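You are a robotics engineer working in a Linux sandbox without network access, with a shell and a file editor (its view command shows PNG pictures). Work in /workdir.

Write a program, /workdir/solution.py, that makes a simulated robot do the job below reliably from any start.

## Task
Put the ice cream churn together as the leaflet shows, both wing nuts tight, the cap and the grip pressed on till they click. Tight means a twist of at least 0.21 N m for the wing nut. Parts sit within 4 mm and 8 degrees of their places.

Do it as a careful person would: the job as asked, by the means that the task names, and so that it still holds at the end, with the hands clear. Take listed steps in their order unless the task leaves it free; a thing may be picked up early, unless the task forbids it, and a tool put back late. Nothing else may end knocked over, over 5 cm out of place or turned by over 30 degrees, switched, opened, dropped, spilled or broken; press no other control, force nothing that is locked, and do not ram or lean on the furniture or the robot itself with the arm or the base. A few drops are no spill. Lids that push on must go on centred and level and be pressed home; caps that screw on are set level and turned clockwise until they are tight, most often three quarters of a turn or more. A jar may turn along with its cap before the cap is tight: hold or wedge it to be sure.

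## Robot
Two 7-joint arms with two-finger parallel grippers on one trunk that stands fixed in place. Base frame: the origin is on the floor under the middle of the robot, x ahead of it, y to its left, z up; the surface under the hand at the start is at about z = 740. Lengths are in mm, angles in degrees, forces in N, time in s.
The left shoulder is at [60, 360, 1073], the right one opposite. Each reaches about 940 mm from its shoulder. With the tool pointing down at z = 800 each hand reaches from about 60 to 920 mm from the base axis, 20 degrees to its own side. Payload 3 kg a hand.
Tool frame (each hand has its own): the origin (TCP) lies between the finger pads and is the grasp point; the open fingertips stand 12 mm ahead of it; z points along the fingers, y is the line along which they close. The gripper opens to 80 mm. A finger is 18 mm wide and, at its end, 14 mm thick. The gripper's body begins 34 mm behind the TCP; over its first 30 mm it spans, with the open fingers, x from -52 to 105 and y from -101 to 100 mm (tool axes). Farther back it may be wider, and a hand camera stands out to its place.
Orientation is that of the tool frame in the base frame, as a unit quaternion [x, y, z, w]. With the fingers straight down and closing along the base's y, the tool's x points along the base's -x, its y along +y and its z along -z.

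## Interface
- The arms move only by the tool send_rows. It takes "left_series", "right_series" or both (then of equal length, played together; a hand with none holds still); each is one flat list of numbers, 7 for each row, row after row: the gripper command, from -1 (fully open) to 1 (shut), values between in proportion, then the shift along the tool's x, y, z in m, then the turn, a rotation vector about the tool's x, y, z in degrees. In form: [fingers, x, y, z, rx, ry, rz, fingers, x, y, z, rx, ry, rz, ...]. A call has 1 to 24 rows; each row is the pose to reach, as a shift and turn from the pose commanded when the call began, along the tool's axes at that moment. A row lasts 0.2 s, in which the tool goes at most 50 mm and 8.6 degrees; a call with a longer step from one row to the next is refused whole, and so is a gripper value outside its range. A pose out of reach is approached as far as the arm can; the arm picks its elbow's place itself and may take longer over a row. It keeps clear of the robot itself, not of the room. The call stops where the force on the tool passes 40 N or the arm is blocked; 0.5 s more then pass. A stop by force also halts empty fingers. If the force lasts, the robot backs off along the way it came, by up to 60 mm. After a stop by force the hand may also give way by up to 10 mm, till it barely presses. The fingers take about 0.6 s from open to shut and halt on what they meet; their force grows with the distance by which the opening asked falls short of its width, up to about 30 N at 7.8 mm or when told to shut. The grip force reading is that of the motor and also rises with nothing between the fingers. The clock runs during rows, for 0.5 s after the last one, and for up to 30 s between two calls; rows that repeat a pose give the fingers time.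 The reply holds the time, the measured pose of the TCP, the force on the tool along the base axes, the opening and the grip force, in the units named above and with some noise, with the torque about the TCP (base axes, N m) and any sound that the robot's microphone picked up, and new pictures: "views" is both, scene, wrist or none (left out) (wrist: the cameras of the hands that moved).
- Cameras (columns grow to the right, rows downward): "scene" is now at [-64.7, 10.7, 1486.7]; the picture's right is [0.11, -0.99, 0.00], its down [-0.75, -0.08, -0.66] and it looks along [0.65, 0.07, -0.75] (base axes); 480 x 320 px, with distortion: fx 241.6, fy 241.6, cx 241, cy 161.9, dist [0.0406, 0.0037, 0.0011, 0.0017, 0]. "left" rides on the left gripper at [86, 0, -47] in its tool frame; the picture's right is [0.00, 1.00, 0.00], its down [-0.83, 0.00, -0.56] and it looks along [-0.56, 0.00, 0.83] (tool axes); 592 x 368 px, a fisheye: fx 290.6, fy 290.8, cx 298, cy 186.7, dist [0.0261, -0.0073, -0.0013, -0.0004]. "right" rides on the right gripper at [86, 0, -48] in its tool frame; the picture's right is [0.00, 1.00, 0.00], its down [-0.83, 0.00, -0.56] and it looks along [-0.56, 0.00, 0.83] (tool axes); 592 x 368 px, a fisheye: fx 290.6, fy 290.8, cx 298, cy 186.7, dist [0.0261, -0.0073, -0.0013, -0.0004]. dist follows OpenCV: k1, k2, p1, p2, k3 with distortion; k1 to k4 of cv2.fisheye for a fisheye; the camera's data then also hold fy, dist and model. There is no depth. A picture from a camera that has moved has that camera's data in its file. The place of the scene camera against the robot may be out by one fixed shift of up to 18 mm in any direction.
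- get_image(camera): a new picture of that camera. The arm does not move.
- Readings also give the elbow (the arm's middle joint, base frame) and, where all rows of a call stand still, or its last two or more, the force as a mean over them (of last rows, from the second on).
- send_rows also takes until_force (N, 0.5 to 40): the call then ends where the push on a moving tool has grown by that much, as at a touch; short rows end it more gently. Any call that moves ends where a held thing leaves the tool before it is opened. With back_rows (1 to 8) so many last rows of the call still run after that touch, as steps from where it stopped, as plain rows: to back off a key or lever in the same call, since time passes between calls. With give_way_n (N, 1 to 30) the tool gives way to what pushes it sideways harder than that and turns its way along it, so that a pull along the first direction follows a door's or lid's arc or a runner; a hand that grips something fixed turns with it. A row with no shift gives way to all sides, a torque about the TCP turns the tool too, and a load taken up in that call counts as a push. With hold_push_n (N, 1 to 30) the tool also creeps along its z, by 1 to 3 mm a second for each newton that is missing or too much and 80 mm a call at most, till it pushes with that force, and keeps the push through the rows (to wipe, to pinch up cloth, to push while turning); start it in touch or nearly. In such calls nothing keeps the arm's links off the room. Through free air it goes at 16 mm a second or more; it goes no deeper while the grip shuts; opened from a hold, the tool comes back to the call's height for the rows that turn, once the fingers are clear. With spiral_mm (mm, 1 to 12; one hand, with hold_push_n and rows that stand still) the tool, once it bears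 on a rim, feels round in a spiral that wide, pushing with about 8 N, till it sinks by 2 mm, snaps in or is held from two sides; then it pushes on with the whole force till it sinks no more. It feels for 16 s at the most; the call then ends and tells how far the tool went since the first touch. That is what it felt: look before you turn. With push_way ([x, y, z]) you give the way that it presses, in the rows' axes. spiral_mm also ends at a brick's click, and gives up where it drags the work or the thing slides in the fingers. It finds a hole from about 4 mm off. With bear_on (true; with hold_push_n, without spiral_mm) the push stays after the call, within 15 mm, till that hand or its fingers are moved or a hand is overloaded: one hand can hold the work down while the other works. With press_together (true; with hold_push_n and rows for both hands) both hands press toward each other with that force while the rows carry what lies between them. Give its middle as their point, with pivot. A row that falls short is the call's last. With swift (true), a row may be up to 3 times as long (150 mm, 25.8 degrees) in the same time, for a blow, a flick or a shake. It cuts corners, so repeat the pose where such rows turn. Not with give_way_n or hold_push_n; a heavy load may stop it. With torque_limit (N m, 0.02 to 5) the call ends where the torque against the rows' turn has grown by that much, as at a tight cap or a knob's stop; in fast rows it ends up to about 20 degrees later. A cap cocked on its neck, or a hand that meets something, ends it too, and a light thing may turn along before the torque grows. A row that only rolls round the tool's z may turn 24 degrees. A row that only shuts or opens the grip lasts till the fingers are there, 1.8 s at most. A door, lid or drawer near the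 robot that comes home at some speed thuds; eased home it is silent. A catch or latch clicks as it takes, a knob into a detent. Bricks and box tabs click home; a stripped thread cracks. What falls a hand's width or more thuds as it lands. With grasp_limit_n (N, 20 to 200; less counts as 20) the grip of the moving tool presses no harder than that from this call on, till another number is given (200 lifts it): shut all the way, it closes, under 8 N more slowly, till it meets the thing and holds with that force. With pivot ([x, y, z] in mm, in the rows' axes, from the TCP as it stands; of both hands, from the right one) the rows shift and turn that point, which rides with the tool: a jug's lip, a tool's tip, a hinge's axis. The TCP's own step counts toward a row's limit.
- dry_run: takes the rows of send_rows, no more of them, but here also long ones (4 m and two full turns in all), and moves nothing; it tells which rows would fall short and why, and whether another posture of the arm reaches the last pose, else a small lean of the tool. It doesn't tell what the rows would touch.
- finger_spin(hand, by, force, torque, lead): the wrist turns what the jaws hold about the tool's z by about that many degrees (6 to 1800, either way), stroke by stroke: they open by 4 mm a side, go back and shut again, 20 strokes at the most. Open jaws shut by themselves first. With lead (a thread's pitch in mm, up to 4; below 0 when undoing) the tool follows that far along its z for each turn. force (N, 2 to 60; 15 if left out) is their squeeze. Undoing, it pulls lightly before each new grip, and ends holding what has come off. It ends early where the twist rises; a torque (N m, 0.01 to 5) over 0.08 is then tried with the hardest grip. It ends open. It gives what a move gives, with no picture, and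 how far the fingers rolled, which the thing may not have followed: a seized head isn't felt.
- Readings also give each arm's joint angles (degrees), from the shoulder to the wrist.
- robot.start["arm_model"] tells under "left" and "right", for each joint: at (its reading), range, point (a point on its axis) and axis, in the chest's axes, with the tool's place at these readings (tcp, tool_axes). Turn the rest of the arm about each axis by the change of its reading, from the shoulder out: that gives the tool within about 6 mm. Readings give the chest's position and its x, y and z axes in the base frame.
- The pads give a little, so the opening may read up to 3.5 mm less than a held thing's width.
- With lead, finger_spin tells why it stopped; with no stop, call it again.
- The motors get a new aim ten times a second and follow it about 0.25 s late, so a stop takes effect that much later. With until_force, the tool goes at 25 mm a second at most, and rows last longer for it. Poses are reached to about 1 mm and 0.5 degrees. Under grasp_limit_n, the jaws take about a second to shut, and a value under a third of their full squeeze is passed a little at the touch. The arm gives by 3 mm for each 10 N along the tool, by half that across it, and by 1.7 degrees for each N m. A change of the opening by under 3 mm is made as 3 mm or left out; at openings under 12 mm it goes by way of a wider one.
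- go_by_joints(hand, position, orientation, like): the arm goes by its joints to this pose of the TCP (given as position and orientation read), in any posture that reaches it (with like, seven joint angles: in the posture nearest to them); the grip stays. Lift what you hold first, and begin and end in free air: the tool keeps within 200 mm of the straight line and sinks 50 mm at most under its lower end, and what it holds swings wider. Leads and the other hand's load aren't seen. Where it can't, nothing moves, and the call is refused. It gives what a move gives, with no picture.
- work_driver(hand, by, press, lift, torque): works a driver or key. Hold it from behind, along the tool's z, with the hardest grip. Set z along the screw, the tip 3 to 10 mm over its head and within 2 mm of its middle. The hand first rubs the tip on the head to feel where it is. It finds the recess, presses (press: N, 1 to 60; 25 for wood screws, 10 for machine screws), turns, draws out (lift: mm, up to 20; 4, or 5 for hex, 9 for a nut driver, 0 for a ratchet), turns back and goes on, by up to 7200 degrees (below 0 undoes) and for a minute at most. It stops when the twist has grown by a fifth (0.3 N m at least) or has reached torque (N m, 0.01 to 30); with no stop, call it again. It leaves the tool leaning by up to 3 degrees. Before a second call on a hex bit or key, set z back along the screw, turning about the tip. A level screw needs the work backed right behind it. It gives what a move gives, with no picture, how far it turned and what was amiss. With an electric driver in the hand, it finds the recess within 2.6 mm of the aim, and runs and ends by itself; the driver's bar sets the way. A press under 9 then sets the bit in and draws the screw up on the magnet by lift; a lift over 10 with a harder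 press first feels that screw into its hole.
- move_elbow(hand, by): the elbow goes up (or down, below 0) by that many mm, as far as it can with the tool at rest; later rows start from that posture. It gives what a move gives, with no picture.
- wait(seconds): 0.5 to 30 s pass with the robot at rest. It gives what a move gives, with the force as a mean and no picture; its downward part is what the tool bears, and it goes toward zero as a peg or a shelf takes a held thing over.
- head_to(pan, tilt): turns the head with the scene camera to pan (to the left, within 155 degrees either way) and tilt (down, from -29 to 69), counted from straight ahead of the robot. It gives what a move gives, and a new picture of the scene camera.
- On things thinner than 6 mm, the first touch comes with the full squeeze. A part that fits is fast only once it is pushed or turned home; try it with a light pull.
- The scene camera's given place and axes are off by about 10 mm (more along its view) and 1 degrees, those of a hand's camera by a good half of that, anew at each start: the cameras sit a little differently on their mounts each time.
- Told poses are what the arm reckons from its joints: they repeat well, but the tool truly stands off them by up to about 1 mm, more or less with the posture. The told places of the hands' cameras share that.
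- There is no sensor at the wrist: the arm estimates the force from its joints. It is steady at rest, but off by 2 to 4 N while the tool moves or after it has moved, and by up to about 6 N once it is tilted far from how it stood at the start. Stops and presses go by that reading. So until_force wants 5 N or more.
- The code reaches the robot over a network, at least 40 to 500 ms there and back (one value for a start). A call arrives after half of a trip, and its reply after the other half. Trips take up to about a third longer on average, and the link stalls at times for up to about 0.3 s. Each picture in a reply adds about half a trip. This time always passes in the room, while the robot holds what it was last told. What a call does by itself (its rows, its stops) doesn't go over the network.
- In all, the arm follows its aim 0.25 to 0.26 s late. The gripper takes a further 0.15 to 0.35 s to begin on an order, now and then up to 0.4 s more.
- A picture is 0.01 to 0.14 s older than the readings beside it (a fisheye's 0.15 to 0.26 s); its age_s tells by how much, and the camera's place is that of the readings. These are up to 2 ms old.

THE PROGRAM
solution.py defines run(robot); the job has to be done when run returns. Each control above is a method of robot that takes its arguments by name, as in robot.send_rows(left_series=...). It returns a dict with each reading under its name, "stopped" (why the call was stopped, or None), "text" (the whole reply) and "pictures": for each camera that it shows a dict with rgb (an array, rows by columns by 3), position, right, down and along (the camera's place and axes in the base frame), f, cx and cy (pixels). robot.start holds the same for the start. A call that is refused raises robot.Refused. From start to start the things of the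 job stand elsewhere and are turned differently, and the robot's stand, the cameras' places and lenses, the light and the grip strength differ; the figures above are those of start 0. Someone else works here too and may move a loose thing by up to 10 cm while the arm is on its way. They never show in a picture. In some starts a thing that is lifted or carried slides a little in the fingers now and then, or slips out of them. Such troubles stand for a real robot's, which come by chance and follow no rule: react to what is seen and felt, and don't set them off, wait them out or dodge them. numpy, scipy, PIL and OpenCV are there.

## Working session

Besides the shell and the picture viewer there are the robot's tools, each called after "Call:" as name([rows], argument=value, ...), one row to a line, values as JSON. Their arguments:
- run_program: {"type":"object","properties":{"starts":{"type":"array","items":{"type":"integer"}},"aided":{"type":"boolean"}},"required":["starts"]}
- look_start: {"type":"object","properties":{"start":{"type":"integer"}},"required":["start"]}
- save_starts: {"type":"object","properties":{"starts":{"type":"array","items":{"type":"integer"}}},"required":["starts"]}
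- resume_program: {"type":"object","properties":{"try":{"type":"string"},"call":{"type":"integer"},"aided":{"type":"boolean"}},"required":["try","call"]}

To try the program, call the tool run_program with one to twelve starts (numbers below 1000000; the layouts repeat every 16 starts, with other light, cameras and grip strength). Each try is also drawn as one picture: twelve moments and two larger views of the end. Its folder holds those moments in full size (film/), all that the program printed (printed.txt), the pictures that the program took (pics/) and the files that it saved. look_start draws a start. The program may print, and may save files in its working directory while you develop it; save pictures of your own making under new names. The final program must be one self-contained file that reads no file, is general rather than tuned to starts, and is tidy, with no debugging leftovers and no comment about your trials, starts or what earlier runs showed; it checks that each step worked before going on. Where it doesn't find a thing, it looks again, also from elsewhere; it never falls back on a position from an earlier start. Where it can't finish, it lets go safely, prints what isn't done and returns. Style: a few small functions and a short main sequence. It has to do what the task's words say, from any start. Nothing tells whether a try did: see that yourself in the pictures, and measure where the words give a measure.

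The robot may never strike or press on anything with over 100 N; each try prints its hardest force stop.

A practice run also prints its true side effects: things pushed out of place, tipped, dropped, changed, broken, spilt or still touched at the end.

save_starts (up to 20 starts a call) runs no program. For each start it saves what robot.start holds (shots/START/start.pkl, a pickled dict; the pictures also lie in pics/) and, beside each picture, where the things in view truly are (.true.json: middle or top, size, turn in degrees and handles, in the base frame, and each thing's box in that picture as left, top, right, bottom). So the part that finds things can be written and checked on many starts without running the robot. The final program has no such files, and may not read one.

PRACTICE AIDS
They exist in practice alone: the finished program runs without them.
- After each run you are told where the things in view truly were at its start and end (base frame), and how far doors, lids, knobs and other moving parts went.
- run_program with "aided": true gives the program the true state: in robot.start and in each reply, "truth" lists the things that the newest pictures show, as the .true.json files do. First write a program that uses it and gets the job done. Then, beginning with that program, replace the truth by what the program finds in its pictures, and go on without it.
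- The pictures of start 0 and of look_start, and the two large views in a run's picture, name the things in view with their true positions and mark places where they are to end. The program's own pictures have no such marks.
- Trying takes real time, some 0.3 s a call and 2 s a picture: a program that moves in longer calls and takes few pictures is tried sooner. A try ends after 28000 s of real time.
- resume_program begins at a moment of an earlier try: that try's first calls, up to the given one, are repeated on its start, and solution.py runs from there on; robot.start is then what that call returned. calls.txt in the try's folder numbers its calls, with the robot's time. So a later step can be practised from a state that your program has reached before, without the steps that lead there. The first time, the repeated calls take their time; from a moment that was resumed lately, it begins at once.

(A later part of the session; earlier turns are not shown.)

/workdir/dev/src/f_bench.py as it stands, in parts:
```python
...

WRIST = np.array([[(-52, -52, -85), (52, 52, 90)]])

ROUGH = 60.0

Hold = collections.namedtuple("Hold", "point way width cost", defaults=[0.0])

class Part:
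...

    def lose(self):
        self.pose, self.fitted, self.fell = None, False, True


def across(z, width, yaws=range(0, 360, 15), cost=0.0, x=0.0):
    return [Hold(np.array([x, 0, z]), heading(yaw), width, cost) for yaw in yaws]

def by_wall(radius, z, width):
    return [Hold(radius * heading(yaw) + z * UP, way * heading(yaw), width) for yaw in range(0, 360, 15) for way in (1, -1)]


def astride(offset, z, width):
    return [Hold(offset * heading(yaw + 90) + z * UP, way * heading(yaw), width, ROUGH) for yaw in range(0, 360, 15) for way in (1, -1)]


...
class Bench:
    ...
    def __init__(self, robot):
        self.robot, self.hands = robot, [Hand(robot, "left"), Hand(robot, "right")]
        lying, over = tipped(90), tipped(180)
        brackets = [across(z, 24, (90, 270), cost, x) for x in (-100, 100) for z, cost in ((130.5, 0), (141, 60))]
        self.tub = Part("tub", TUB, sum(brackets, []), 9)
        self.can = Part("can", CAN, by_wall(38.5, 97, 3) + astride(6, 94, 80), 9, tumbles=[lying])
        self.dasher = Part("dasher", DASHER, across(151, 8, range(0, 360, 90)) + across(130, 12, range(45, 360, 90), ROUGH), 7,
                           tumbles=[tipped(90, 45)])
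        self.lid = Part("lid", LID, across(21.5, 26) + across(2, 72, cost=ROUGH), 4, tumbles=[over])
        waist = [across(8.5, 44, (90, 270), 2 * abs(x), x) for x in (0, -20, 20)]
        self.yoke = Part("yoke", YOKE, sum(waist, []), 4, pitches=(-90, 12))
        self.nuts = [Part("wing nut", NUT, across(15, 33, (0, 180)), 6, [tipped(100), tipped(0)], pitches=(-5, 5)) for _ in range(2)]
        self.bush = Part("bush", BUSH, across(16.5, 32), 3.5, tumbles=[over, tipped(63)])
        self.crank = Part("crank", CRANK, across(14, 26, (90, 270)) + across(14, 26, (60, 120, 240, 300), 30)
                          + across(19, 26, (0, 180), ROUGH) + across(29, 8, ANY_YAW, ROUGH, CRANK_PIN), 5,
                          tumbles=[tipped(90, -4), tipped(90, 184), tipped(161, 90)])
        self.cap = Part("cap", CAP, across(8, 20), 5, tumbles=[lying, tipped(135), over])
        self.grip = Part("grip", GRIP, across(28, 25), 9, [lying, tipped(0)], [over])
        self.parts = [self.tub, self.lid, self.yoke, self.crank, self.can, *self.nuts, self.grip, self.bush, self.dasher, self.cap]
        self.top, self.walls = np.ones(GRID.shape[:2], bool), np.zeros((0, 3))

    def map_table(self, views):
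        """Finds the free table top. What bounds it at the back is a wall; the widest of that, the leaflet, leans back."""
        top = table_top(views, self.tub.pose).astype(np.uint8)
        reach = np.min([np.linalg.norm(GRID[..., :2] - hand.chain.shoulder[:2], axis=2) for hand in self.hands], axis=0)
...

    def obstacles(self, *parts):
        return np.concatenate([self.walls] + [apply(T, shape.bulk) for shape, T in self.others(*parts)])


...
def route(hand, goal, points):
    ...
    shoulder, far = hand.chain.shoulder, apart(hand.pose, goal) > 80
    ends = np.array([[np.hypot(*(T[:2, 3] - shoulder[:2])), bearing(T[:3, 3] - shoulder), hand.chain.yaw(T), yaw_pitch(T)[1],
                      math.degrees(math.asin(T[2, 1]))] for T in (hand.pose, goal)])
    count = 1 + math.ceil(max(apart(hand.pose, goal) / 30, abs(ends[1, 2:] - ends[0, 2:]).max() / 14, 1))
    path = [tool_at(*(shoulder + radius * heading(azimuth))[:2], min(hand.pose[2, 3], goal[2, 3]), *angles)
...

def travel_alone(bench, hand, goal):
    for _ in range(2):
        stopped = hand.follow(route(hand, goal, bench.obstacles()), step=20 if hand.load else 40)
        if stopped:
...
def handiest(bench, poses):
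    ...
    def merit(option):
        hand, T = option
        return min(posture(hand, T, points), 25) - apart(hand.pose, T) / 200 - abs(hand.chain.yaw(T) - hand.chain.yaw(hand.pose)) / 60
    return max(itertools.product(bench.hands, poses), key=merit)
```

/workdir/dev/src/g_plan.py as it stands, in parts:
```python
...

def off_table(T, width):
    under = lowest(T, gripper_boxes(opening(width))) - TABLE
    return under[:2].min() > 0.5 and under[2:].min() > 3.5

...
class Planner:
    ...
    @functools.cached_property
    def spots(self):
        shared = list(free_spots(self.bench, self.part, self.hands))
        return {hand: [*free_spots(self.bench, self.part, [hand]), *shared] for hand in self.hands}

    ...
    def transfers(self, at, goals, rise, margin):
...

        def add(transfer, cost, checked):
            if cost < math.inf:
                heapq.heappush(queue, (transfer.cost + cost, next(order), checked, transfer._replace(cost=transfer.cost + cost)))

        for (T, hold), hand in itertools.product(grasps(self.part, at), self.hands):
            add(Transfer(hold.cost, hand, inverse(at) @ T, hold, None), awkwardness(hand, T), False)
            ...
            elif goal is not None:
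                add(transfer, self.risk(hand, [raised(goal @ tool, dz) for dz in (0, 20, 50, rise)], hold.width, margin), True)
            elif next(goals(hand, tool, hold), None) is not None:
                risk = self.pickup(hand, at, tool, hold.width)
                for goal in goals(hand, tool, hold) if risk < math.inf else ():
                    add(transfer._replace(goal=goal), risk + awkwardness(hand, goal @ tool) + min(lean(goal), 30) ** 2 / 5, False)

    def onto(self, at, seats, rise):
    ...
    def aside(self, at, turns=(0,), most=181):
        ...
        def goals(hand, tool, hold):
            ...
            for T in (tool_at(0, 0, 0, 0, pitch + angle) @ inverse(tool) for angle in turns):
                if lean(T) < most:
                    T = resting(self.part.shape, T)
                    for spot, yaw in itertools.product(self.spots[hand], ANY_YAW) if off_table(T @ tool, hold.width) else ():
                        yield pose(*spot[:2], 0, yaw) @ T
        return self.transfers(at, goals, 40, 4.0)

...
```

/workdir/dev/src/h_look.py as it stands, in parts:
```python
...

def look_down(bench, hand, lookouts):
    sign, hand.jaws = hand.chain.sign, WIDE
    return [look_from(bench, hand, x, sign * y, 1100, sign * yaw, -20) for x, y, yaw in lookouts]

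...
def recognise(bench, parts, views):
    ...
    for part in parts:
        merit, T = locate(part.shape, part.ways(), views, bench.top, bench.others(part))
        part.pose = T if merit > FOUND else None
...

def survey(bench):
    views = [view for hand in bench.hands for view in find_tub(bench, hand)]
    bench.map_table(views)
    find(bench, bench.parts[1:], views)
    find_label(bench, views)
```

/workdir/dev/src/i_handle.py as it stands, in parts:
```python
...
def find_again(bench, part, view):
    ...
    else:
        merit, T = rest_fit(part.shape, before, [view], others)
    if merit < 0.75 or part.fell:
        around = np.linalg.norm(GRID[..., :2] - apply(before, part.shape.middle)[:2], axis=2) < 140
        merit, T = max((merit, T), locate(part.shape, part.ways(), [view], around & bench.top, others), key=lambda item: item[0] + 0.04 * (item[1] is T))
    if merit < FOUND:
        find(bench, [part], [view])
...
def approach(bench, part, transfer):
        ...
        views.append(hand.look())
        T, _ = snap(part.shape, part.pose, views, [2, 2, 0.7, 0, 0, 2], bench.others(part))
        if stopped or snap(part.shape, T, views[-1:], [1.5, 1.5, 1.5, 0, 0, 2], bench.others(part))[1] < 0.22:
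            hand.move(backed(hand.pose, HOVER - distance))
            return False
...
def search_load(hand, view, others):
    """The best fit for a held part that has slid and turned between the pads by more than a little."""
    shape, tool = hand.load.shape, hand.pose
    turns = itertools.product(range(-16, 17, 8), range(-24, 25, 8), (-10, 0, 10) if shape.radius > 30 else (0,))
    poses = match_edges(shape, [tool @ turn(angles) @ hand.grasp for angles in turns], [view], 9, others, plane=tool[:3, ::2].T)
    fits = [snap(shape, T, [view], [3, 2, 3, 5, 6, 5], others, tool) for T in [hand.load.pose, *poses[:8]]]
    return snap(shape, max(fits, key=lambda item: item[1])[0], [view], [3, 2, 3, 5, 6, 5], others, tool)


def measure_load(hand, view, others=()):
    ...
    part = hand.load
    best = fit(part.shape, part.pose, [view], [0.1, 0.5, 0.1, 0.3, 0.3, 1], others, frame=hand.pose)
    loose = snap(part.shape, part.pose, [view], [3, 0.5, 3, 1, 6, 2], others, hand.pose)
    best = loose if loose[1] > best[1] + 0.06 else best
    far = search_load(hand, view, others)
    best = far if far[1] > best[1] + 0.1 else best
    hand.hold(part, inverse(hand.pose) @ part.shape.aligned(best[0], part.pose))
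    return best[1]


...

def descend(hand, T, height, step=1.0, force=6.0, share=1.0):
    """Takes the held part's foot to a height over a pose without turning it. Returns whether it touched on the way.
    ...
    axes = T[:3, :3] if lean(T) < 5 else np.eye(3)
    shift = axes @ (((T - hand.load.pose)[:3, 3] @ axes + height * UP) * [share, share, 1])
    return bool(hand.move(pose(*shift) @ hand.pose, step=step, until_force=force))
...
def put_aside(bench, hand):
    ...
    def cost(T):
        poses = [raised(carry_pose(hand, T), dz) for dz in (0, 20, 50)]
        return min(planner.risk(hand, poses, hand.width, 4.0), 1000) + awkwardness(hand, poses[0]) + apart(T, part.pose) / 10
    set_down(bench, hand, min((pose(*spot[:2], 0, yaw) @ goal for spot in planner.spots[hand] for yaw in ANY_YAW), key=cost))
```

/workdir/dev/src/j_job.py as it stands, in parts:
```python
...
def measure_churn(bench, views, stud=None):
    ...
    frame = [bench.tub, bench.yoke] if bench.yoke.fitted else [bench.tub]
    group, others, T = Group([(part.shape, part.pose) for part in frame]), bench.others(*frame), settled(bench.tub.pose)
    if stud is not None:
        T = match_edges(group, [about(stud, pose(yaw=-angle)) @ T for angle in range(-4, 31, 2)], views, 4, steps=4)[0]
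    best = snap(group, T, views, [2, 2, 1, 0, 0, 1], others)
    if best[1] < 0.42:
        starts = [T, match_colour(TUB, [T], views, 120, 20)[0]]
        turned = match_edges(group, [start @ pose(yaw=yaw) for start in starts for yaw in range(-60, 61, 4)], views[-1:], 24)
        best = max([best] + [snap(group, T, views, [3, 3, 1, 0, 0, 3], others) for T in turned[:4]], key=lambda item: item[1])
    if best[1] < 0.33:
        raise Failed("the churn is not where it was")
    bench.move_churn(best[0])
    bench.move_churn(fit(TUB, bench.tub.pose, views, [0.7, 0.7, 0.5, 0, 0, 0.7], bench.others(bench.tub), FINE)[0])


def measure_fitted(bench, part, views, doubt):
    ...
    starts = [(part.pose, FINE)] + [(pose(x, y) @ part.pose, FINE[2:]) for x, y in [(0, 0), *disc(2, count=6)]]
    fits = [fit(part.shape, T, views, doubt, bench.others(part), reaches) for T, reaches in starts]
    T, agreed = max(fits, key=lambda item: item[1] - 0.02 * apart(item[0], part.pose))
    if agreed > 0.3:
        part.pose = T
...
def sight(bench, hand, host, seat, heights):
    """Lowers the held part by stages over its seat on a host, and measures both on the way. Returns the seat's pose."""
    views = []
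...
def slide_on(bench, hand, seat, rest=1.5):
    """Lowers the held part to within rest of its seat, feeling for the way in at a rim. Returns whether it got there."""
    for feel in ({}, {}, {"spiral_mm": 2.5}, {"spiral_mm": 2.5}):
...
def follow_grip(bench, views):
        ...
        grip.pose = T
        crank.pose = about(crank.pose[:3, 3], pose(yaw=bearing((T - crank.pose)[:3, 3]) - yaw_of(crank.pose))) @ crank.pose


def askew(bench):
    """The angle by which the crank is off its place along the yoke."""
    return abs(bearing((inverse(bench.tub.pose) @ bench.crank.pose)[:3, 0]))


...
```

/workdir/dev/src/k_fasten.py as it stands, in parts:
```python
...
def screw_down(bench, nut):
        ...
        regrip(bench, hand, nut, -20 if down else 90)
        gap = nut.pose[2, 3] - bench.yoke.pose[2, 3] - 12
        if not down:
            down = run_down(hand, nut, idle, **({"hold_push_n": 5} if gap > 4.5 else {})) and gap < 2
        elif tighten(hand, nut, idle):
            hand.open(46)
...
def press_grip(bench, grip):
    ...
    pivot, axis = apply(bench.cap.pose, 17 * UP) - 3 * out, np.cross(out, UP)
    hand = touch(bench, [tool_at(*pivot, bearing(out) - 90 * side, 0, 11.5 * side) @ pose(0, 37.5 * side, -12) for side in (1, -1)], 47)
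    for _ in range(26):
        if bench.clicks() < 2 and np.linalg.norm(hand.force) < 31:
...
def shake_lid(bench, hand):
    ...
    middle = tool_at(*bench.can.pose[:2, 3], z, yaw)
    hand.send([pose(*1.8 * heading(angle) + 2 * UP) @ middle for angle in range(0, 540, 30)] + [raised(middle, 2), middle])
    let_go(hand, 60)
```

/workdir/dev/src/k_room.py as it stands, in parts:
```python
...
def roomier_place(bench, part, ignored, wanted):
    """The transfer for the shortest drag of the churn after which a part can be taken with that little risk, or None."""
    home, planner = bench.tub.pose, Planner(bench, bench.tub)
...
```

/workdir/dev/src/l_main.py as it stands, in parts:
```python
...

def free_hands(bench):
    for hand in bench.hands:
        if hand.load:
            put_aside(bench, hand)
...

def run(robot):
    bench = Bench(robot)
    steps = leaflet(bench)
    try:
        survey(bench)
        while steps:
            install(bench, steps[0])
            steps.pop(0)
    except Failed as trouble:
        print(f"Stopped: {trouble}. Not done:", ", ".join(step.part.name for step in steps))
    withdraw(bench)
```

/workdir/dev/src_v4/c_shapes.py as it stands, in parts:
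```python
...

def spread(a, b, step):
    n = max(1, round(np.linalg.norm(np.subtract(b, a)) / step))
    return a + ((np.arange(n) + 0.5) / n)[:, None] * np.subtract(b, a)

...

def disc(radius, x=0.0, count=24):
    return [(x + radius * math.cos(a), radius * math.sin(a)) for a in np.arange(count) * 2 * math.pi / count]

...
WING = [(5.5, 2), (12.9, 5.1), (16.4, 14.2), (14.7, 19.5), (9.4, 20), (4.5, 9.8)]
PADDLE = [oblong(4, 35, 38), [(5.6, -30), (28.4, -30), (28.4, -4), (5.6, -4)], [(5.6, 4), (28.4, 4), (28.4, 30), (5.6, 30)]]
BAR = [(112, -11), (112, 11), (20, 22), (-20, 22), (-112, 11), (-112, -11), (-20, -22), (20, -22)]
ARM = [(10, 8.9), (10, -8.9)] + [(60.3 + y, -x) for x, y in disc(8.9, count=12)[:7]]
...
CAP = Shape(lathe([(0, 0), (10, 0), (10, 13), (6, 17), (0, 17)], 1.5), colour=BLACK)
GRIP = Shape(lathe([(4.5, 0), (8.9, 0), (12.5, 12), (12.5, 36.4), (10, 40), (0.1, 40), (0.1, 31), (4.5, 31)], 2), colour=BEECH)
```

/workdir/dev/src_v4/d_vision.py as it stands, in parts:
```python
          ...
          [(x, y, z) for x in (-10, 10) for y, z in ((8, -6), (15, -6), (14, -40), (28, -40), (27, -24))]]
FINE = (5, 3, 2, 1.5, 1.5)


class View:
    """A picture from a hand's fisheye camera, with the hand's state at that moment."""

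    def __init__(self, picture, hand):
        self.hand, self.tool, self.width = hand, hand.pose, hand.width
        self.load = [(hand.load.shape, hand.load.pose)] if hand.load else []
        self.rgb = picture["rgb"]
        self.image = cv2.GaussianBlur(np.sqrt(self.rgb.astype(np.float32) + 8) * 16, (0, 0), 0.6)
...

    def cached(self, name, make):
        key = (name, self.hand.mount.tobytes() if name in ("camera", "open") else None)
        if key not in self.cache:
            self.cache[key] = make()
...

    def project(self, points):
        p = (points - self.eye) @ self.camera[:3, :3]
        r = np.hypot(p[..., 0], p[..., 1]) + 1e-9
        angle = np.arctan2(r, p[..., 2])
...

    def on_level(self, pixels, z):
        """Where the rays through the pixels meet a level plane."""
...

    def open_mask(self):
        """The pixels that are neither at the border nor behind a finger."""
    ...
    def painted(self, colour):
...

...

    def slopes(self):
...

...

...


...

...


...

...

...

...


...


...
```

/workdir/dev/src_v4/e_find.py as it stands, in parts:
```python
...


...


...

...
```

```bash
cd /workdir/dev; cat > tidy1.py <<'EOF'
from ed import edit
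edit('src/c_shapes.py',
'''def spread(a, b, step):
''','''def spread(a, b, step):
    """Points about a step apart between two others."""
''',
'''def disc(radius, x=0.0, count=24):
''','''def disc(radius, x=0.0, count=24):
''',
'''PADDLE = [oblong(4, 35, 38), [(5.6, -30), (28.4, -30), (28.4, -4), (5.6, -4)], [(5.6, 4), (28.4, 4), (28.4, 30), (5.6, 30)]]
''','''PADDLE = [oblong(4, 35, 38), *([(x, y + middle) for x, y in oblong(5.6, 28.4, 13)] for middle in (-17, 17))]
''',
'''GRIP = Shape(lathe([(4.5, 0), (8.9, 0), (12.5, 12), (12.5, 36.4), (10, 40), (0.1, 40), (0.1, 31), (4.5, 31)], 2), colour=BEECH)
''','''GRIP = Shape(lathe([(4.5, 0), (8.9, 0), (12.5, 12), (12.5, 36.4), (10, 40), (0.1, 40), (0.1, 31), (4.5, 31)], 2),
             colour=BEECH)
''')
edit('src/d_vision.py',
'''FINE = (5, 3, 2, 1.5, 1.5)

''','''FINE = (5, 3, 2, 1.5, 1.5)

Match = collections.namedtuple("Match", "pose merit")


def best(matches):
    """The match with the most merit, or the first of several."""
    return max(matches, key=lambda match: match.merit)

''',
'''        masks = (cv2.inRange(self.cached("colours", self.colours), *bounds.T) for bounds in np.reshape(colour, (-1, 3, 2)) * 1.0)
''','''        ranges = np.reshape(colour, (-1, 3, 2)).astype(float)
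        masks = (cv2.inRange(self.cached("colours", self.colours), *bounds.T) for bounds in ranges)
''',
'''def about(point, T):
    """The motion T with its rotation taken about a point."""
    return pose(*point) @ T @ pose(*-np.asarray(point))


''','',
'''def match_colour(shape, poses, views, span, steps=8):
''','''def match_colour(shape, poses, views, span, steps=8):
    """Slides the poses to where the pictures show most of the shape's colour."""
''',
'''def match_edges(shape, poses, views, span, others=(), steps=8, **options):
''','''def match_edges(shape, poses, views, span, others=(), steps=8, **options):
    """Slides the poses to where the pictures show most of the shape's edges."""
''',
'''"""Fits a model's pose to the edges in the pictures. Returns it with the share of edges that agree.
''','''"""Fits a model's pose to the edges in the pictures. The match's merit is the share of edges that agree.
''',
'''            step = np.linalg.solve((J.T * trust) @ J + np.diag(doubt ** -2), (J.T * trust) @ offset - total / doubt ** 2)
''','''            weighted = J.T * trust
            step = np.linalg.solve(weighted @ J + np.diag(doubt ** -2), weighted @ offset - total / doubt ** 2)
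''',
'''    return T, agreed


def snap''','''    return Match(T, agreed)


def snap''',
'''    fits = [fit(shape, T, views, doubt, others, reaches, frame) for reaches in ((3, 2, 1.5, 1.5), (14, 10, 7, 4, 3, 2, 1.5))]
    T_fit, agreed = fits[fits[1][1] > fits[0][1] + 0.02]
    return shape.aligned(T_fit, T), agreed
''','''    near = fit(shape, T, views, doubt, others, frame=frame)
    far = fit(shape, T, views, doubt, others, (14, 10, 7, 4, 3, 2, 1.5), frame)
    match = far if far.merit > near.merit + 0.02 else near
    return Match(shape.aligned(match.pose, T), match.merit)
''',
'''"""Finds where a camera sits on its hand from pictures of the tub. Returns the tub's pose and the fit's merit."""''',
'''"""Finds where a camera sits on its hand from pictures of the tub. Returns the match for the tub."""''',
'''        seen, _ = fit(TUB, seen, [view], [3, 3, 3, 0.5, 0.5, 3])
''','''        seen = fit(TUB, seen, [view], [3, 3, 3, 0.5, 0.5, 3]).pose
''',
'''    def cached(self, name, make):
''','''    def cached(self, name, make):
        """Something worked out once; what depends on the camera's place, anew when that is known better."""
''',
'''    def project(self, points):
''','''    def project(self, points):
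        """The pixels at which points show."""
''',
'''    def slopes(self):
''','''    def slopes(self):
        """Each pixel's structure tensor, summed over the colours."""
''')
edit('src/e_find.py',
'''    """Fits a part that rests on the table. Returns a merit from 0 to 1 with its pose."""
''','''    """Fits a part that rests on the table. The match's merit, from 0 to 1, is for both edges and colour."""
''',
'''    return math.sqrt(agreed * share * min(1, shown / 0.5)), T
''','''    return Match(T, math.sqrt(agreed * share * min(1, shown / 0.5)))
''',
'''    """The best match for a part that rests in this way at a patch of its colour, with its merit from 0 to 1."""
''','''    """The best match for a part that rests in this way at a patch of its colour."""
''',
'''        return 0.0, None
    turns''','''        return NO_MATCH
    turns''',
'''    T, agreed = max((fit(shape, T, near, [3, 3, 0.3, 0, 0, 5], others, (4, 3, 2)) for T in poses[:3]), key=lambda item: item[1])
    return rest_fit(shape, T, near, others) if agreed > 0.15 else (0.0, None)
''','''    T, agreed = best(fit(shape, T, near, [3, 3, 0.3, 0, 0, 5], others, (4, 3, 2)) for T in poses[:3])
    return rest_fit(shape, T, near, others) if agreed > 0.15 else NO_MATCH
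''',
'''    """The best match for a shape that rests on the table in one of these ways, with its merit from 0 to 1."""
    best, rests = (0.0, None), [resting(shape, rest) for rest in rests]
    for points in itertools.zip_longest(*(patches(shape, rest, views, region, others) for rest in rests)):
        matches = [fit_patch(shape, rest, point, views, others) for rest, point in zip(rests, points) if point is not None]
        best = max(best, *matches, key=lambda item: item[0])
        if best[0] > 0.7:
            break
    return best
''','''    """The best match for a shape that rests on the table in one of these ways."""
    matches, rests = [NO_MATCH], [resting(shape, rest) for rest in rests]
    for points in itertools.zip_longest(*(patches(shape, rest, views, region, others) for rest in rests)):
        matches += [fit_patch(shape, rest, at, views, others) for rest, at in zip(rests, points) if at is not None]
        if best(matches).merit > 0.7:
            break
    return best(matches)
''',
'''BARE = ((-180, 180), (0, 0.075), (-9, 9))
''','''BARE = ((-180, 180), (0, 0.075), (-9, 9))
NO_MATCH = Match(None, 0.0)
''')
edit('src/f_bench.py',
'''WRIST = np.array([[(-52, -52, -85), (52, 52, 90)]])

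ROUGH''','''WRIST = np.array([[(-52, -52, -85), (52, 52, 90)]])
ROUGH''',
'''    def lose(self):
''','''    def lose(self):
        """Notes that the part is no longer where it was, and may have fallen."""
''',
'''def across(z, width, yaws=range(0, 360, 15), cost=0.0, x=0.0):
''','''def across(z, width, yaws=ALL_ROUND, cost=0.0, x=0.0):
    """Holds right across a part at a height."""
''',
'''Hold = collections''','''Hold = collections''',
'''ROUGH = 60.0
''','''ROUGH = 60.0
ALL_ROUND = range(0, 360, 15)
''',
'''    return [Hold(radius * heading(yaw) + z * UP, way * heading(yaw), width) for yaw in range(0, 360, 15) for way in (1, -1)]
''','''    """Holds with one finger inside a hollow part."""
    return [Hold(radius * heading(yaw) + z * UP, way * heading(yaw), width) for yaw in ALL_ROUND for way in (1, -1)]
''',
'''    return [Hold(offset * heading(yaw + 90) + z * UP, way * heading(yaw), width, ROUGH) for yaw in range(0, 360, 15) for way in (1, -1)]
''','''    """Holds a little off the middle of a round part that is as wide as the fingers open."""
    return [Hold(offset * heading(yaw + 90) + z * UP, way * heading(yaw), width, ROUGH)
            for yaw in ALL_ROUND for way in (1, -1)]
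''',
'''        self.robot, self.hands = robot, [Hand(robot, "left"), Hand(robot, "right")]
        lying, over = tipped(90), tipped(180)
        brackets = [across(z, 24, (90, 270), cost, x) for x in (-100, 100) for z, cost in ((130.5, 0), (141, 60))]
        self.tub = Part("tub", TUB, sum(brackets, []), 9)
        self.can = Part("can", CAN, by_wall(38.5, 97, 3) + astride(6, 94, 80), 9, tumbles=[lying])
        self.dasher = Part("dasher", DASHER, across(151, 8, range(0, 360, 90)) + across(130, 12, range(45, 360, 90), ROUGH), 7,
                           tumbles=[tipped(90, 45)])
        self.lid = Part("lid", LID, across(21.5, 26) + across(2, 72, cost=ROUGH), 4, tumbles=[over])
        waist = [across(8.5, 44, (90, 270), 2 * abs(x), x) for x in (0, -20, 20)]
        self.yoke = Part("yoke", YOKE, sum(waist, []), 4, pitches=(-90, 12))
        self.nuts = [Part("wing nut", NUT, across(15, 33, (0, 180)), 6, [tipped(100), tipped(0)], pitches=(-5, 5)) for _ in range(2)]
        self.bush = Part("bush", BUSH, across(16.5, 32), 3.5, tumbles=[over, tipped(63)])
        self.crank = Part("crank", CRANK, across(14, 26, (90, 270)) + across(14, 26, (60, 120, 240, 300), 30)
                          + across(19, 26, (0, 180), ROUGH) + across(29, 8, ANY_YAW, ROUGH, CRANK_PIN), 5,
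                          tumbles=[tipped(90, -4), tipped(90, 184), tipped(161, 90)])
        self.cap = Part("cap", CAP, across(8, 20), 5, tumbles=[lying, tipped(135), over])
        self.grip = Part("grip", GRIP, across(28, 25), 9, [lying, tipped(0)], [over])
        self.parts = [self.tub, self.lid, self.yoke, self.crank, self.can, *self.nuts, self.grip, self.bush, self.dasher, self.cap]
''','''        upright, lying, over = tipped(0), tipped(90), tipped(180)
        brackets = [across(z, 24, (90, 270), cost, x) for x in (-100, 100) for z, cost in ((130.5, 0), (141, ROUGH))]
        shaft = across(151, 8, range(0, 360, 90)) + across(130, 12, range(45, 360, 90), ROUGH)
        waist = [across(8.5, 44, (90, 270), 2 * abs(x), x) for x in (0, -20, 20)]
        wings = across(15, 33, (0, 180))
        hub = across(14, 26, (90, 270)) + across(14, 26, (60, 120, 240, 300), 30) + across(19, 26, (0, 180), ROUGH)
        self.tub = Part("tub", TUB, sum(brackets, []), 9)
        self.can = Part("can", CAN, by_wall(38.5, 97, 3) + astride(6, 94, 80), 9, tumbles=[lying])
        self.dasher = Part("dasher", DASHER, shaft, 7, tumbles=[tipped(90, 45)])
        self.lid = Part("lid", LID, across(21.5, 26) + across(2, 72, cost=ROUGH), 4, tumbles=[over])
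        self.yoke = Part("yoke", YOKE, sum(waist, []), 4, pitches=(-90, 12))
        self.nuts = [Part("wing nut", NUT, wings, 6, [tipped(100), upright], pitches=(-5, 5)) for _ in range(2)]
        self.bush = Part("bush", BUSH, across(16.5, 32), 3.5, tumbles=[over, tipped(63)])
        self.crank = Part("crank", CRANK, hub + across(29, 8, ANY_YAW, ROUGH, CRANK_PIN), 5,
                          tumbles=[tipped(90, -4), tipped(90, 184), tipped(161, 90)])
        self.cap = Part("cap", CAP, across(8, 20), 5, tumbles=[lying, tipped(135), over])
        self.grip = Part("grip", GRIP, across(28, 25), 9, [lying, upright], [over])
        self.parts = [self.tub, self.lid, self.yoke, self.crank, self.can, *self.nuts, self.grip, self.bush,
                      self.dasher, self.cap]
        self.hands = [Hand(robot, "left"), Hand(robot, "right")]
''',
'''        """Finds the free table top. What bounds it at the back is a wall; the widest of that, the leaflet, leans back."""
''','''        """Finds the free table top. What bounds it at the back is a wall, but the wide leaflet leans back."""
''',
'''    def obstacles(self, *parts):
''','''    def obstacles(self, *parts):
        """Points all over the walls and the things that others() gives."""
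''',
'''    ends = np.array([[np.hypot(*(T[:2, 3] - shoulder[:2])), bearing(T[:3, 3] - shoulder), hand.chain.yaw(T), yaw_pitch(T)[1],
                      math.degrees(math.asin(T[2, 1]))] for T in (hand.pose, goal)])
''','''    ends = np.array([[np.hypot(*(T[:2, 3] - shoulder[:2])), bearing(T[:3, 3] - shoulder),
                      hand.chain.yaw(T), yaw_pitch(T)[1], math.degrees(math.asin(T[2, 1]))] for T in (hand.pose, goal)])
''',
'''def travel_alone(bench, hand, goal):
''','''def travel_alone(bench, hand, goal):
    """Takes a hand to a pose. If its posture keeps it from there, it unwinds the arm and sets out anew."""
''',
'''        return min(posture(hand, T, points), 25) - apart(hand.pose, T) / 200 - abs(hand.chain.yaw(T) - hand.chain.yaw(hand.pose)) / 60
''','''        turning = abs(hand.chain.yaw(T) - hand.chain.yaw(hand.pose))
        return min(posture(hand, T, points), 25) - apart(hand.pose, T) / 200 - turning / 60
''')
edit('src/g_plan.py',
'''def off_table(T, width):
''','''def off_table(T, width):
    """Whether the gripper at a pose keeps clear of the table while it opens round a thing of this width."""
''',
'''        def add(transfer, cost, checked):
            if cost < math.inf:
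                heapq.heappush(queue, (transfer.cost + cost, next(order), checked, transfer._replace(cost=transfer.cost + cost)))
''','''        def add(transfer, cost, checked):
            total = transfer.cost + cost
            if total < math.inf:
                heapq.heappush(queue, (total, next(order), checked, transfer._replace(cost=total)))
''',
'''                add(transfer, self.risk(hand, [raised(goal @ tool, dz) for dz in (0, 20, 50, rise)], hold.width, margin), True)
''','''                poses = [raised(goal @ tool, dz) for dz in (0, 20, 50, rise)]
                add(transfer, self.risk(hand, poses, hold.width, margin), True)
''',
'''                    add(transfer._replace(goal=goal), risk + awkwardness(hand, goal @ tool) + min(lean(goal), 30) ** 2 / 5, False)
''','''                    cost = risk + awkwardness(hand, goal @ tool) + min(lean(goal), 30) ** 2 / 5
                    add(transfer._replace(goal=goal), cost, False)
''',
'''                if lean(T) < most:
                    T = resting(self.part.shape, T)
                    for spot, yaw in itertools.product(self.spots[hand], ANY_YAW) if off_table(T @ tool, hold.width) else ():
                        yield pose(*spot[:2], 0, yaw) @ T
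''','''                T = resting(self.part.shape, T) if lean(T) < most else None
                if T is not None and off_table(T @ tool, hold.width):
                    yield from (pose(*spot[:2], 0, yaw) @ T for spot in self.spots[hand] for yaw in ANY_YAW)
''',
'''    def spots(self):
''','''    def spots(self):
        """For each hand, the free spots where it may put the part down."""
''')
edit('src/h_look.py',
'''def look_down(bench, hand, lookouts):
''','''def look_down(bench, hand, lookouts):
    """Pictures of the table from high up, on the hand's own side."""
''',
'''        merit, T = locate(part.shape''','''        T, merit = locate(part.shape''',
'''def survey(bench):
    views = [view for hand in bench.hands for view in find_tub(bench, hand)]
    bench.map_table(views)
    find(bench, bench.parts[1:], views)
    find_label(bench, views)


''','''def survey(bench):
    """Finds the tub, the table and the parts. One that doesn't show now is looked for again when its turn comes."""
    views = [view for hand in bench.hands for view in find_tub(bench, hand)]
    bench.map_table(views)
    with contextlib.suppress(Failed):
        find(bench, bench.parts[1:], views)
    find_label(bench, views)
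''')
edit('src/i_handle.py',
'''        merit, T = rest_fit(part.shape, before, [view], others)
''','''        T, merit = rest_fit(part.shape, before, [view], others)
''',
'''        merit, T = max((merit, T), locate(part.shape, part.ways(), [view], around & bench.top, others), key=lambda item: item[0] + 0.04 * (item[1] is T))
''','''        elsewhere = locate(part.shape, part.ways(), [view], around & bench.top, others)
        if elsewhere.merit > merit + 0.04:
            T, merit = elsewhere
''',
'''        T, _ = snap(part.shape, part.pose, views, [2, 2, 0.7, 0, 0, 2], bench.others(part))
        if stopped or snap(part.shape, T, views[-1:], [1.5, 1.5, 1.5, 0, 0, 2], bench.others(part))[1] < 0.22:
''','''        T = snap(part.shape, part.pose, views, [2, 2, 0.7, 0, 0, 2], bench.others(part)).pose
        if stopped or snap(part.shape, T, views[-1:], [1.5, 1.5, 1.5, 0, 0, 2], bench.others(part)).merit < 0.22:
''',
'''    shape, tool = hand.load.shape, hand.pose
    turns = itertools.product(range(-16, 17, 8), range(-24, 25, 8), (-10, 0, 10) if shape.radius > 30 else (0,))
    poses = match_edges(shape, [tool @ turn(angles) @ hand.grasp for angles in turns], [view], 9, others, plane=tool[:3, ::2].T)
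    fits = [snap(shape, T, [view], [3, 2, 3, 5, 6, 5], others, tool) for T in [hand.load.pose, *poses[:8]]]
    return snap(shape, max(fits, key=lambda item: item[1])[0], [view], [3, 2, 3, 5, 6, 5], others, tool)
''','''    shape, tool, doubt = hand.load.shape, hand.pose, [3, 2, 3, 5, 6, 5]
    turns = itertools.product(range(-16, 17, 8), range(-24, 25, 8), (-10, 0, 10) if shape.radius > 30 else (0,))
    poses = [tool @ turn(angles) @ hand.grasp for angles in turns]
    poses = match_edges(shape, poses, [view], 9, others, plane=tool[:3, ::2].T)
    match = best(snap(shape, T, [view], doubt, others, tool) for T in [hand.load.pose, *poses[:8]])
    return snap(shape, match.pose, [view], doubt, others, tool)
''',
'''    best = fit(part.shape, part.pose, [view], [0.1, 0.5, 0.1, 0.3, 0.3, 1], others, frame=hand.pose)
    loose = snap(part.shape, part.pose, [view], [3, 0.5, 3, 1, 6, 2], others, hand.pose)
    best = loose if loose[1] > best[1] + 0.06 else best
    far = search_load(hand, view, others)
    best = far if far[1] > best[1] + 0.1 else best
    hand.hold(part, inverse(hand.pose) @ part.shape.aligned(best[0], part.pose))
    return best[1]
''','''    match = fit(part.shape, part.pose, [view], [0.1, 0.5, 0.1, 0.3, 0.3, 1], others, frame=hand.pose)
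    slid = snap(part.shape, part.pose, [view], [3, 0.5, 3, 1, 6, 2], others, hand.pose)
    for other, margin in ((slid, 0.06), (search_load(hand, view, others), 0.1)):
        match = other if other.merit > match.merit + margin else match
    hand.hold(part, inverse(hand.pose) @ part.shape.aligned(match.pose, part.pose))
    return match.merit
''',
'''        return min(planner.risk(hand, poses, hand.width, 4.0), 1000) + awkwardness(hand, poses[0]) + apart(T, part.pose) / 10
    set_down(bench, hand, min((pose(*spot[:2], 0, yaw) @ goal for spot in planner.spots[hand] for yaw in ANY_YAW), key=cost))
''','''        risk = min(planner.risk(hand, poses, hand.width, 4.0), 1000)
        return risk + awkwardness(hand, poses[0]) + apart(T, part.pose) / 10

    goals = [pose(*spot[:2], 0, yaw) @ goal for spot in planner.spots[hand] for yaw in ANY_YAW]
    if not goals:
        raise Failed(f"there is no free spot for the {part.name}")
    set_down(bench, hand, min(goals, key=cost))
''')
edit('src/j_job.py',
'''    group, others, T = Group([(part.shape, part.pose) for part in frame]), bench.others(*frame), settled(bench.tub.pose)
''','''    group, others = Group([(part.shape, part.pose) for part in frame]), bench.others(*frame)
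    T = settled(bench.tub.pose)
''',
'''        T = match_edges(group, [about(stud, pose(yaw=-angle)) @ T for angle in range(-4, 31, 2)], views, 4, steps=4)[0]
    best = snap(group, T, views, [2, 2, 1, 0, 0, 1], others)
    if best[1] < 0.42:
        starts = [T, match_colour(TUB, [T], views, 120, 20)[0]]
        turned = match_edges(group, [start @ pose(yaw=yaw) for start in starts for yaw in range(-60, 61, 4)], views[-1:], 24)
        best = max([best] + [snap(group, T, views, [3, 3, 1, 0, 0, 3], others) for T in turned[:4]], key=lambda item: item[1])
    if best[1] < 0.33:
        raise Failed("the churn is not where it was")
    bench.move_churn(best[0])
    bench.move_churn(fit(TUB, bench.tub.pose, views, [0.7, 0.7, 0.5, 0, 0, 0.7], bench.others(bench.tub), FINE)[0])
''','''        turned = [about(stud, pose(yaw=-angle)) @ T for angle in range(-4, 31, 2)]
        T = match_edges(group, turned, views, 4, steps=4)[0]
    match = snap(group, T, views, [2, 2, 1, 0, 0, 1], others)
    if match.merit < 0.42:
        places = [T, match_colour(TUB, [T], views, 120, 20)[0]]
        turned = [place @ pose(yaw=yaw) for place in places for yaw in range(-60, 61, 4)]
        poses = match_edges(group, turned, views[-1:], 24)[:4]
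        match = best([match] + [snap(group, T, views, [3, 3, 1, 0, 0, 3], others) for T in poses])
    if match.merit < 0.33:
        raise Failed("the churn is not where it was")
    bench.move_churn(match.pose)
    bench.move_churn(fit(TUB, match.pose, views, [0.7, 0.7, 0.5, 0, 0, 0.7], bench.others(bench.tub), FINE).pose)
''',
'''    fits = [fit(part.shape, T, views, doubt, bench.others(part), reaches) for T, reaches in starts]
    T, agreed = max(fits, key=lambda item: item[1] - 0.02 * apart(item[0], part.pose))
''','''    matches = [fit(part.shape, T, views, doubt, bench.others(part), reaches) for T, reaches in starts]
    T, agreed = max(matches, key=lambda match: match.merit - 0.02 * apart(match.pose, part.pose))
''',
'''    """Lowers the held part by stages over its seat on a host, and measures both on the way. Returns the seat's pose."""''',
'''    """Lowers the held part by stages over its seat on a host, measuring both. Returns the seat's pose."""''',
'''    """Lowers the held part to within rest of its seat, feeling for the way in at a rim. Returns whether it got there."""''',
'''    """Lowers the held part to within rest of its seat, feeling its way in at a rim. Returns whether it got there."""''',
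'''        crank.pose = about(crank.pose[:3, 3], pose(yaw=bearing((T - crank.pose)[:3, 3]) - yaw_of(crank.pose))) @ crank.pose
''','''        angle = bearing((T - crank.pose)[:3, 3]) - yaw_of(crank.pose)
        crank.pose = about(crank.pose[:3, 3], pose(yaw=angle)) @ crank.pose
''',
'''    return abs(bearing((inverse(bench.tub.pose) @ bench.crank.pose)[:3, 0]))
''','''    return abs(yaw_of(inverse(bench.tub.pose) @ bench.crank.pose))
''')
edit('src/k_fasten.py',
'''        gap = nut.pose[2, 3] - bench.yoke.pose[2, 3] - 12
        if not down:
            down = run_down(hand, nut, idle, **({"hold_push_n": 5} if gap > 4.5 else {})) and gap < 2
''','''        above = nut.pose[2, 3] - bench.yoke.pose[2, 3] - 12
        if not down:
            down = run_down(hand, nut, idle, **({"hold_push_n": 5} if above > 4.5 else {})) and above < 2
''',
'''    hand = touch(bench, [tool_at(*pivot, bearing(out) - 90 * side, 0, 11.5 * side) @ pose(0, 37.5 * side, -12) for side in (1, -1)], 47)
''','''    poses = [tool_at(*pivot, bearing(out) - 90 * side, 0, 11.5 * side) @ pose(0, 37.5 * side, -12) for side in (1, -1)]
    hand = touch(bench, poses, 47)
''',
'''    hand.send([pose(*1.8 * heading(angle) + 2 * UP) @ middle for angle in range(0, 540, 30)] + [raised(middle, 2), middle])
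''','''    circle = [pose(*1.8 * heading(angle) + 2 * UP) @ middle for angle in range(0, 540, 30)]
    hand.send(circle + [raised(middle, 2), middle])
''')
edit('src/k_room.py',
'''    """The transfer for the shortest drag of the churn after which a part can be taken with that little risk, or None."""''',
'''    """The shortest drag of the churn after which a part can be taken with that little risk, or None."""''')
edit('src/l_main.py',
'''def free_hands(bench):
''','''def free_hands(bench):
    """Puts aside whatever a hand still holds."""
''',
'''def run(robot):
    bench = Bench(robot)
    steps = leaflet(bench)
    try:
        survey(bench)
        while steps:
            install(bench, steps[0])
            steps.pop(0)
    except Failed as trouble:
''','''def run(robot):
    bench = Bench(robot)
    steps = leaflet(bench)
    try:
        survey(bench)
        while steps:
            install(bench, steps[0])
            steps.pop(0)
    except Exception as trouble:
''')
EOF
python3 tidy1.py && cat > build.py <<'EOF'
import glob,sys
src='\n\n\n'.join(open(p).read().strip('\n') for p in sorted(glob.glob('/workdir/dev/src/*.py')))+'\n'
open('/workdir/solution.py','w').write(src+''.join(open(p).read() for p in sys.argv[1:]))
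EOF
cat > mk.sh <<'EOF'
#!/bin/bash
cd /workdir/dev; python3 build.py z_log.py z_tr.py "$@"; cd /tmp; python3 -c "import sys; sys.path.insert(0,'/workdir'); import solution"
EOF
cat >> z_tr.py <<'EOF'
def _guard(name):
    f = globals()[name]
    def g(*a):
        try: return f(*a)
        except Failed: raise
        except Exception: log('EXCEPTION', traceback.format_exc()); raise
    globals()[name] = g
_guard('install'); _guard('survey')
EOF
./mk.sh; awk 'length>120{print FILENAME":"FNR": "length}' src/*.py; cat t_bright.py par.sh; head -30 dv.py; which pyflakes pylint flake8; python3 -m pyflakes --version
```

```text
"""t_bright.py level runs...: the survey's pictures made brighter"""
from dv import *
import re
level_=float(os.environ.get('LEVEL',215))
for run in sys.argv[1:]:
    L=open(f'/workdir/runs/{run}/log.txt').read(); m=re.search(r'v(\d+) CHECKPOINT survey',L)
    if not m: continue
    V,H,b=load_run(run,set(range(int(m.group(1))+1))); c=pickle.load(open(f'/workdir/runs/{run}/cp_survey.pkl','rb'))
    rng=np.random.default_rng(int(run.split('start')[1])); side=['left','right'][rng.integers(2)]; views=[]; gain=None; H[side].table_tint=None
    for v in V.values():
        if v.d['side']==side and level_:
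            if gain is None: gain=level_/np.median(v.rgb[60:250,150:450,1])
            v.d['pic']['rgb']=np.clip(v.rgb*gain,0,255).astype(np.uint8)
        H[v.d['side']].table_tint=H[v.d['side']].table_tint
        h=H[v.d['side']]; h.pose=v.d['pose']; h.width=v.d['width']; views.append(View(v.d['pic'],h)); views[-1].colours()
    b.tub.pose=c['parts'][0][0]; b.map_table(views); recognise(b,b.parts[1:],views); out=[]
    for p in b.parts[1:]:
        true=[T for q,(T,_) in zip(b.parts,c['parts']) if q.shape is p.shape]
        if p.pose is None: out.append(p.name+' missing')
        elif min(np.linalg.norm(apply(p.pose,p.shape.middle)-apply(T,p.shape.middle)) for T in true)>8: out.append(p.name+' WRONG')
    print(run,side,'top %.2f'%((b.top&c['top']).sum()/c['top'].sum()),out,flush=True)
#!/bin/bash
# par.sh script a b c ... : splits the arguments over two processes
s=$1; shift; n=$(( ($# + 1) / 2 ))
export OMP_NUM_THREADS=1 OPENBLAS_NUM_THREADS=1
python3 $s "${@:1:$n}" > /tmp/o1 2>&1 &
python3 $s "${@:$((n+1))}" > /tmp/o2 2>&1; wait; cat /tmp/o1 /tmp/o2
import pickle, time, glob, sys, os, json
from PIL import Image
from view import sheet
for f in sorted(glob.glob('/workdir/dev/src/[a-y]_*.py')): exec(compile(open(f).read(), f, 'exec'))
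np.set_printoptions(precision=2, suppress=True, linewidth=200)
class FH:
    def __init__(s, side): s.side = side; s.mount = np.zeros(6); s.load = None; s.table_tint = None
def mkview(d, H):
    h = H[d['side']]; h.pose = d['pose']; h.width = d['width']; h.load = None
    v = View(d['pic'], h)
    if h.table_tint is None:
        t = v.tint()[0][v.open_mask() > 0]; h.table_tint = complex(np.median(t.real), np.median(t.imag))
    return v
def hands(): return {'left': FH('left'), 'right': FH('right')}
NAMES = {'churn tub': 'tub', 'cream can': 'can', 'churn dasher': 'dasher', 'can lid': 'lid', 'churn yoke': 'yoke', 'bearing bush': 'bush', 'churn crank': 'crank', 'wing nut': 'nut', 'shaft cap': 'cap', 'crank grip': 'grip'}
def shape_of(n): return globals()[n.upper()]
def true_pose(t):
    n = NAMES[t['name']]; S = shape_of(n)
    R = pose(yaw=t['yaw']) @ (turn([0, -t['tilt'], 0]) if n == 'grip' else turn([t['tilt'], 0, 0]))
    return pose(*(np.array(t['centre']) - R[:3, :3] @ S.middle + (0.5 * UP if n in ('can', 'cap', 'grip') else 0))) @ R
def truth_of(s):
    tr = {}
    for f in glob.glob(f'/workdir/shots/{s}/pics/*.true.json'):
        j = json.load(open(f))
        for t in (j if isinstance(j, list) else j['things']):
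            if t['name'] in NAMES: tr[(t['name'], tuple(t['centre']))] = t
    return list(tr.values())
def overlay(v, items, z=400, pad=10, others=(), box=None):
    uv = np.concatenate([v.edges(S, T, others)[1] for S, T in items] + [np.zeros((0, 2))])
    if box is None:which: no pyflakes in (/usr/local/sbin:/usr/local/bin:/usr/sbin:/usr/bin:/sbin:/bin)
which: no pylint in (/usr/local/sbin:/usr/local/bin:/usr/sbin:/usr/bin:/sbin:/bin)
which: no flake8 in (/usr/local/sbin:/usr/local/bin:/usr/sbin:/usr/bin:/sbin:/bin)
python3.13: No module named pyflakes
```

```bash
cd /workdir/dev; cat > lint.py <<'EOF'
import ast,builtins,symtable,glob,re,collections
src='\n\n\n'.join(open(p).read().strip('\n') for p in sorted(glob.glob('/workdir/dev/src/*.py')))+'\n'
top=symtable.symtable(src,'s','exec'); G={s.get_name() for s in top.get_symbols() if s.is_assigned() or s.is_imported() or s.is_namespace()}
def walk(t):
    for s in t.get_symbols():
        n=s.get_name()
        if s.is_global() and s.is_referenced() and n not in G and not hasattr(builtins,n): print('undefined',n,'in',t.get_name())
        if t.get_type()=='function' and s.is_local() and n in G and t is not top: print('shadows',n,'in',t.get_name())
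        if t.get_type()=='function' and s.is_local() and not s.is_referenced() and n not in('_','self') and not any(n in c.get_identifiers() for c in t.get_children()) and not n.startswith('.'): print('unused',n,'in',t.get_name())
    for c in t.get_children(): walk(c)
walk(top)
words=collections.Counter(re.findall(r'\w+',src))
for node in ast.walk(ast.parse(src)):
    if isinstance(node,(ast.FunctionDef,ast.ClassDef)) and words[node.name]<2 and node.name!='run': print('never used',node.name)
    if isinstance(node,ast.FunctionDef) and node.end_lineno-node.lineno>27: print('long',node.name,node.end_lineno-node.lineno)
for n in G:
    if words[n]<2 and n!='run': print('never used',n)
for a in set(re.findall(r'self\.(\w+)',src)):
    if len(re.findall(r'\.'+a+r'\b',src))<2 and not re.search(r'def '+a,src): print('attr once',a)
print(src.count('\n'),'lines', [i+1 for i,l in enumerate(src.split('\n')) if len(l)>120])
EOF
python3 lint.py; ls ../runs | tail -16 | tr '\n' ' '; LEVEL=0 ./par.sh t_bright.py 050_start89 050_start74 050_start75 050_start2008
```

```text
shadows x in pose
shadows y in pose
shadows z in pose
shadows yaw in pose
shadows x in tool_at
shadows y in tool_at
shadows z in tool_at
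shadows yaw in tool_at
shadows yaw in yaw_pitch
shadows yaw in heading
shadows yaw in tipped
shadows yaw in twist
unused normal1 in edge
unused normal2 in edge
unused tangent in edge
shadows x in lathe
unused ring in lathe
unused seam in lathe
shadows r in lathe
shadows z in lathe
shadows z in prism
unused radius in disc
shadows x in disc
unused x in disc
shadows x in pin
unused points in inside
unused T in __init__
unused T in edges
unused eye in edges
unused others in edges
unused middle in genexpr
shadows x in genexpr
shadows y in genexpr
shadows yaw in genexpr
shadows x in genexpr
shadows yaw in genexpr
shadows yaw in genexpr
shadows r in project
shadows z in on_level
shadows across in support
shadows best in nearest_edges
unused score in slide
unused shifts in slide
shadows x in calibrate
unused x in calibrate
shadows y in calibrate
unused y in calibrate
shadows yaw in calibrate
shadows z in coverage
shadows z in patches
shadows x in resting
shadows y in resting
shadows x in distance
shadows y in distance
unused shape in colour_share
unused T in colour_share
unused others in colour_share
shadows yaw in fit_patch
unused a in label_shown
shadows z in label_shown
shadows z in across
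unused z in across
unused width in across
unused cost in across
shadows x in across
unused x in across
shadows yaw in across
unused radius in by_wall
shadows z in by_wall
unused z in by_wall
unused width in by_wall
shadows yaw in by_wall
unused offset in astride
shadows z in astride
unused z in astride
unused width in astride
shadows yaw in astride
unused width in gripper_boxes
unused finger in gripper_boxes
unused wings in __init__
shadows x in __init__
shadows z in __init__
shadows y in map_table
shadows z in map_table
unused shoulder in route
unused rise in route
shadows yaw in rough_holds
unused shared in spots
unused hand in goals
shadows yaw in genexpr
shadows x in look_from
shadows y in look_from
shadows z in look_from
shadows yaw in look_from
unused bench in look_down
unused sign in look_down
shadows x in look_down
shadows y in look_down
shadows yaw in look_down
shadows x in find_tub
shadows y in find_tub
shadows yaw in find_tub
shadows z in find_tub
unused lookouts in find
shadows x in find_label
shadows y in find_label
shadows x in take
shadows z in take
shadows height in descend
unused goal in put_aside
shadows yaw in put_aside
shadows place in measure_churn
shadows yaw in measure_churn
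unused bench in measure_fitted
unused views in measure_fitted
unused doubt in measure_fitted
shadows x in measure_fitted
shadows y in measure_fitted
shadows yaw in swung
unused centre in spin
shadows x in measure_nut
unused x in measure_nut
shadows y in measure_nut
unused y in measure_nut
shadows yaw in measure_nut
shadows yaw in regrip
shadows yaw in screw_down
unused cap in press_cap
shadows yaw in press_cap
unused middle in true_crank
unused along in true_crank
shadows yaw in true_crank
shadows x in shake_lid
shadows y in shake_lid
shadows z in shake_lid
shadows yaw in shake_lid
shadows x in genexpr
shadows y in genexpr
unused grasp in lambda
unused shift in drag_churn
shadows yaw in fetch
shadows x in look_for
shadows y in look_for
shadows z in look_for
long fit 28
never used on_level
2034 lines []
045_start83 045_start89 045_start99 050_start1005 050_start1010 050_start2008 050_start2020 050_start2050 050_start74 050_start75 050_start76 050_start77 050_start78 050_start79 050_start89 051_start70 050_start89 right top 1.00 []
050_start74 left top 1.00 []
050_start75 right top 1.00 []
050_start2008 right top 1.00 []
```

```bash
cd /workdir/dev; python3 - <<'EOF'
from ed import edit
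s=open('src/d_vision.py').read()
i=s.index('    def on_level('); j=s.index('    def open_mask(')
body=s[i:j]
open('dv.py','a').write('\nclass _X:\n'+body+'View.on_level=_X.on_level\n')
open('src/d_vision.py','w').write(s[:i]+s[j:])
edit('src/d_vision.py',
'''        across = xx * normals[..., 0] ** 2 + 2 * xy * normals[..., 0] * normals[..., 1] + yy * normals[..., 1] ** 2
        slope = np.sqrt(np.maximum(across - 3 * (xx + yy - across), 0))
''','''        square = xx * normals[..., 0] ** 2 + 2 * xy * normals[..., 0] * normals[..., 1] + yy * normals[..., 1] ** 2
        slope = np.sqrt(np.maximum(square - 3 * (xx + yy - square), 0))
''',
'''        best = (np.arange(len(pixels)), merit.argmax(1))
        bend = np.minimum(before[best] - 2 * here[best] + after[best], -1e-6)
        offset = steps[best[1]] + np.clip(0.125 * (before[best] - after[best]) / bend, -0.2, 0.2)
        return offset, (merit[best] > 0) * np.clip((here[best] - 2.5) / 8, 0, 1)
''','''        peak = (np.arange(len(pixels)), merit.argmax(1))
        bend = np.minimum(before[peak] - 2 * here[peak] + after[peak], -1e-6)
        offset = steps[peak[1]] + np.clip(0.125 * (before[peak] - after[peak]) / bend, -0.2, 0.2)
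        return offset, (merit[peak] > 0) * np.clip((here[peak] - 2.5) / 8, 0, 1)
''')
edit('src/i_handle.py','def descend(hand, T, height, step','def descend(hand, T, above, step','axes + height * UP)','axes + above * UP)')
edit('src/j_job.py','''        places = [T, match_colour(TUB, [T], views, 120, 20)[0]]
        turned = [place @ pose(yaw=yaw) for place in places for yaw in range(-60, 61, 4)]''','''        starts = [T, match_colour(TUB, [T], views, 120, 20)[0]]
        turned = [start @ pose(yaw=yaw) for start in starts for yaw in range(-60, 61, 4)]''')
edit('lint.py',"n in G and t is not top","n in G and n not in 'x y z r yaw'.split() and t is not top", "        if t.get_type()=='function' and s.is_local() and not s.is_referenced()","        if 0 and s.is_local() and not s.is_referenced()")
EOF
python3 lint.py; ./mk.sh; cp -r src src_v5; df -h /workdir | tail -1
```

```text
long fit 28
2024 lines []
/dev/vda        252G  8.7G   73G  11% /
```

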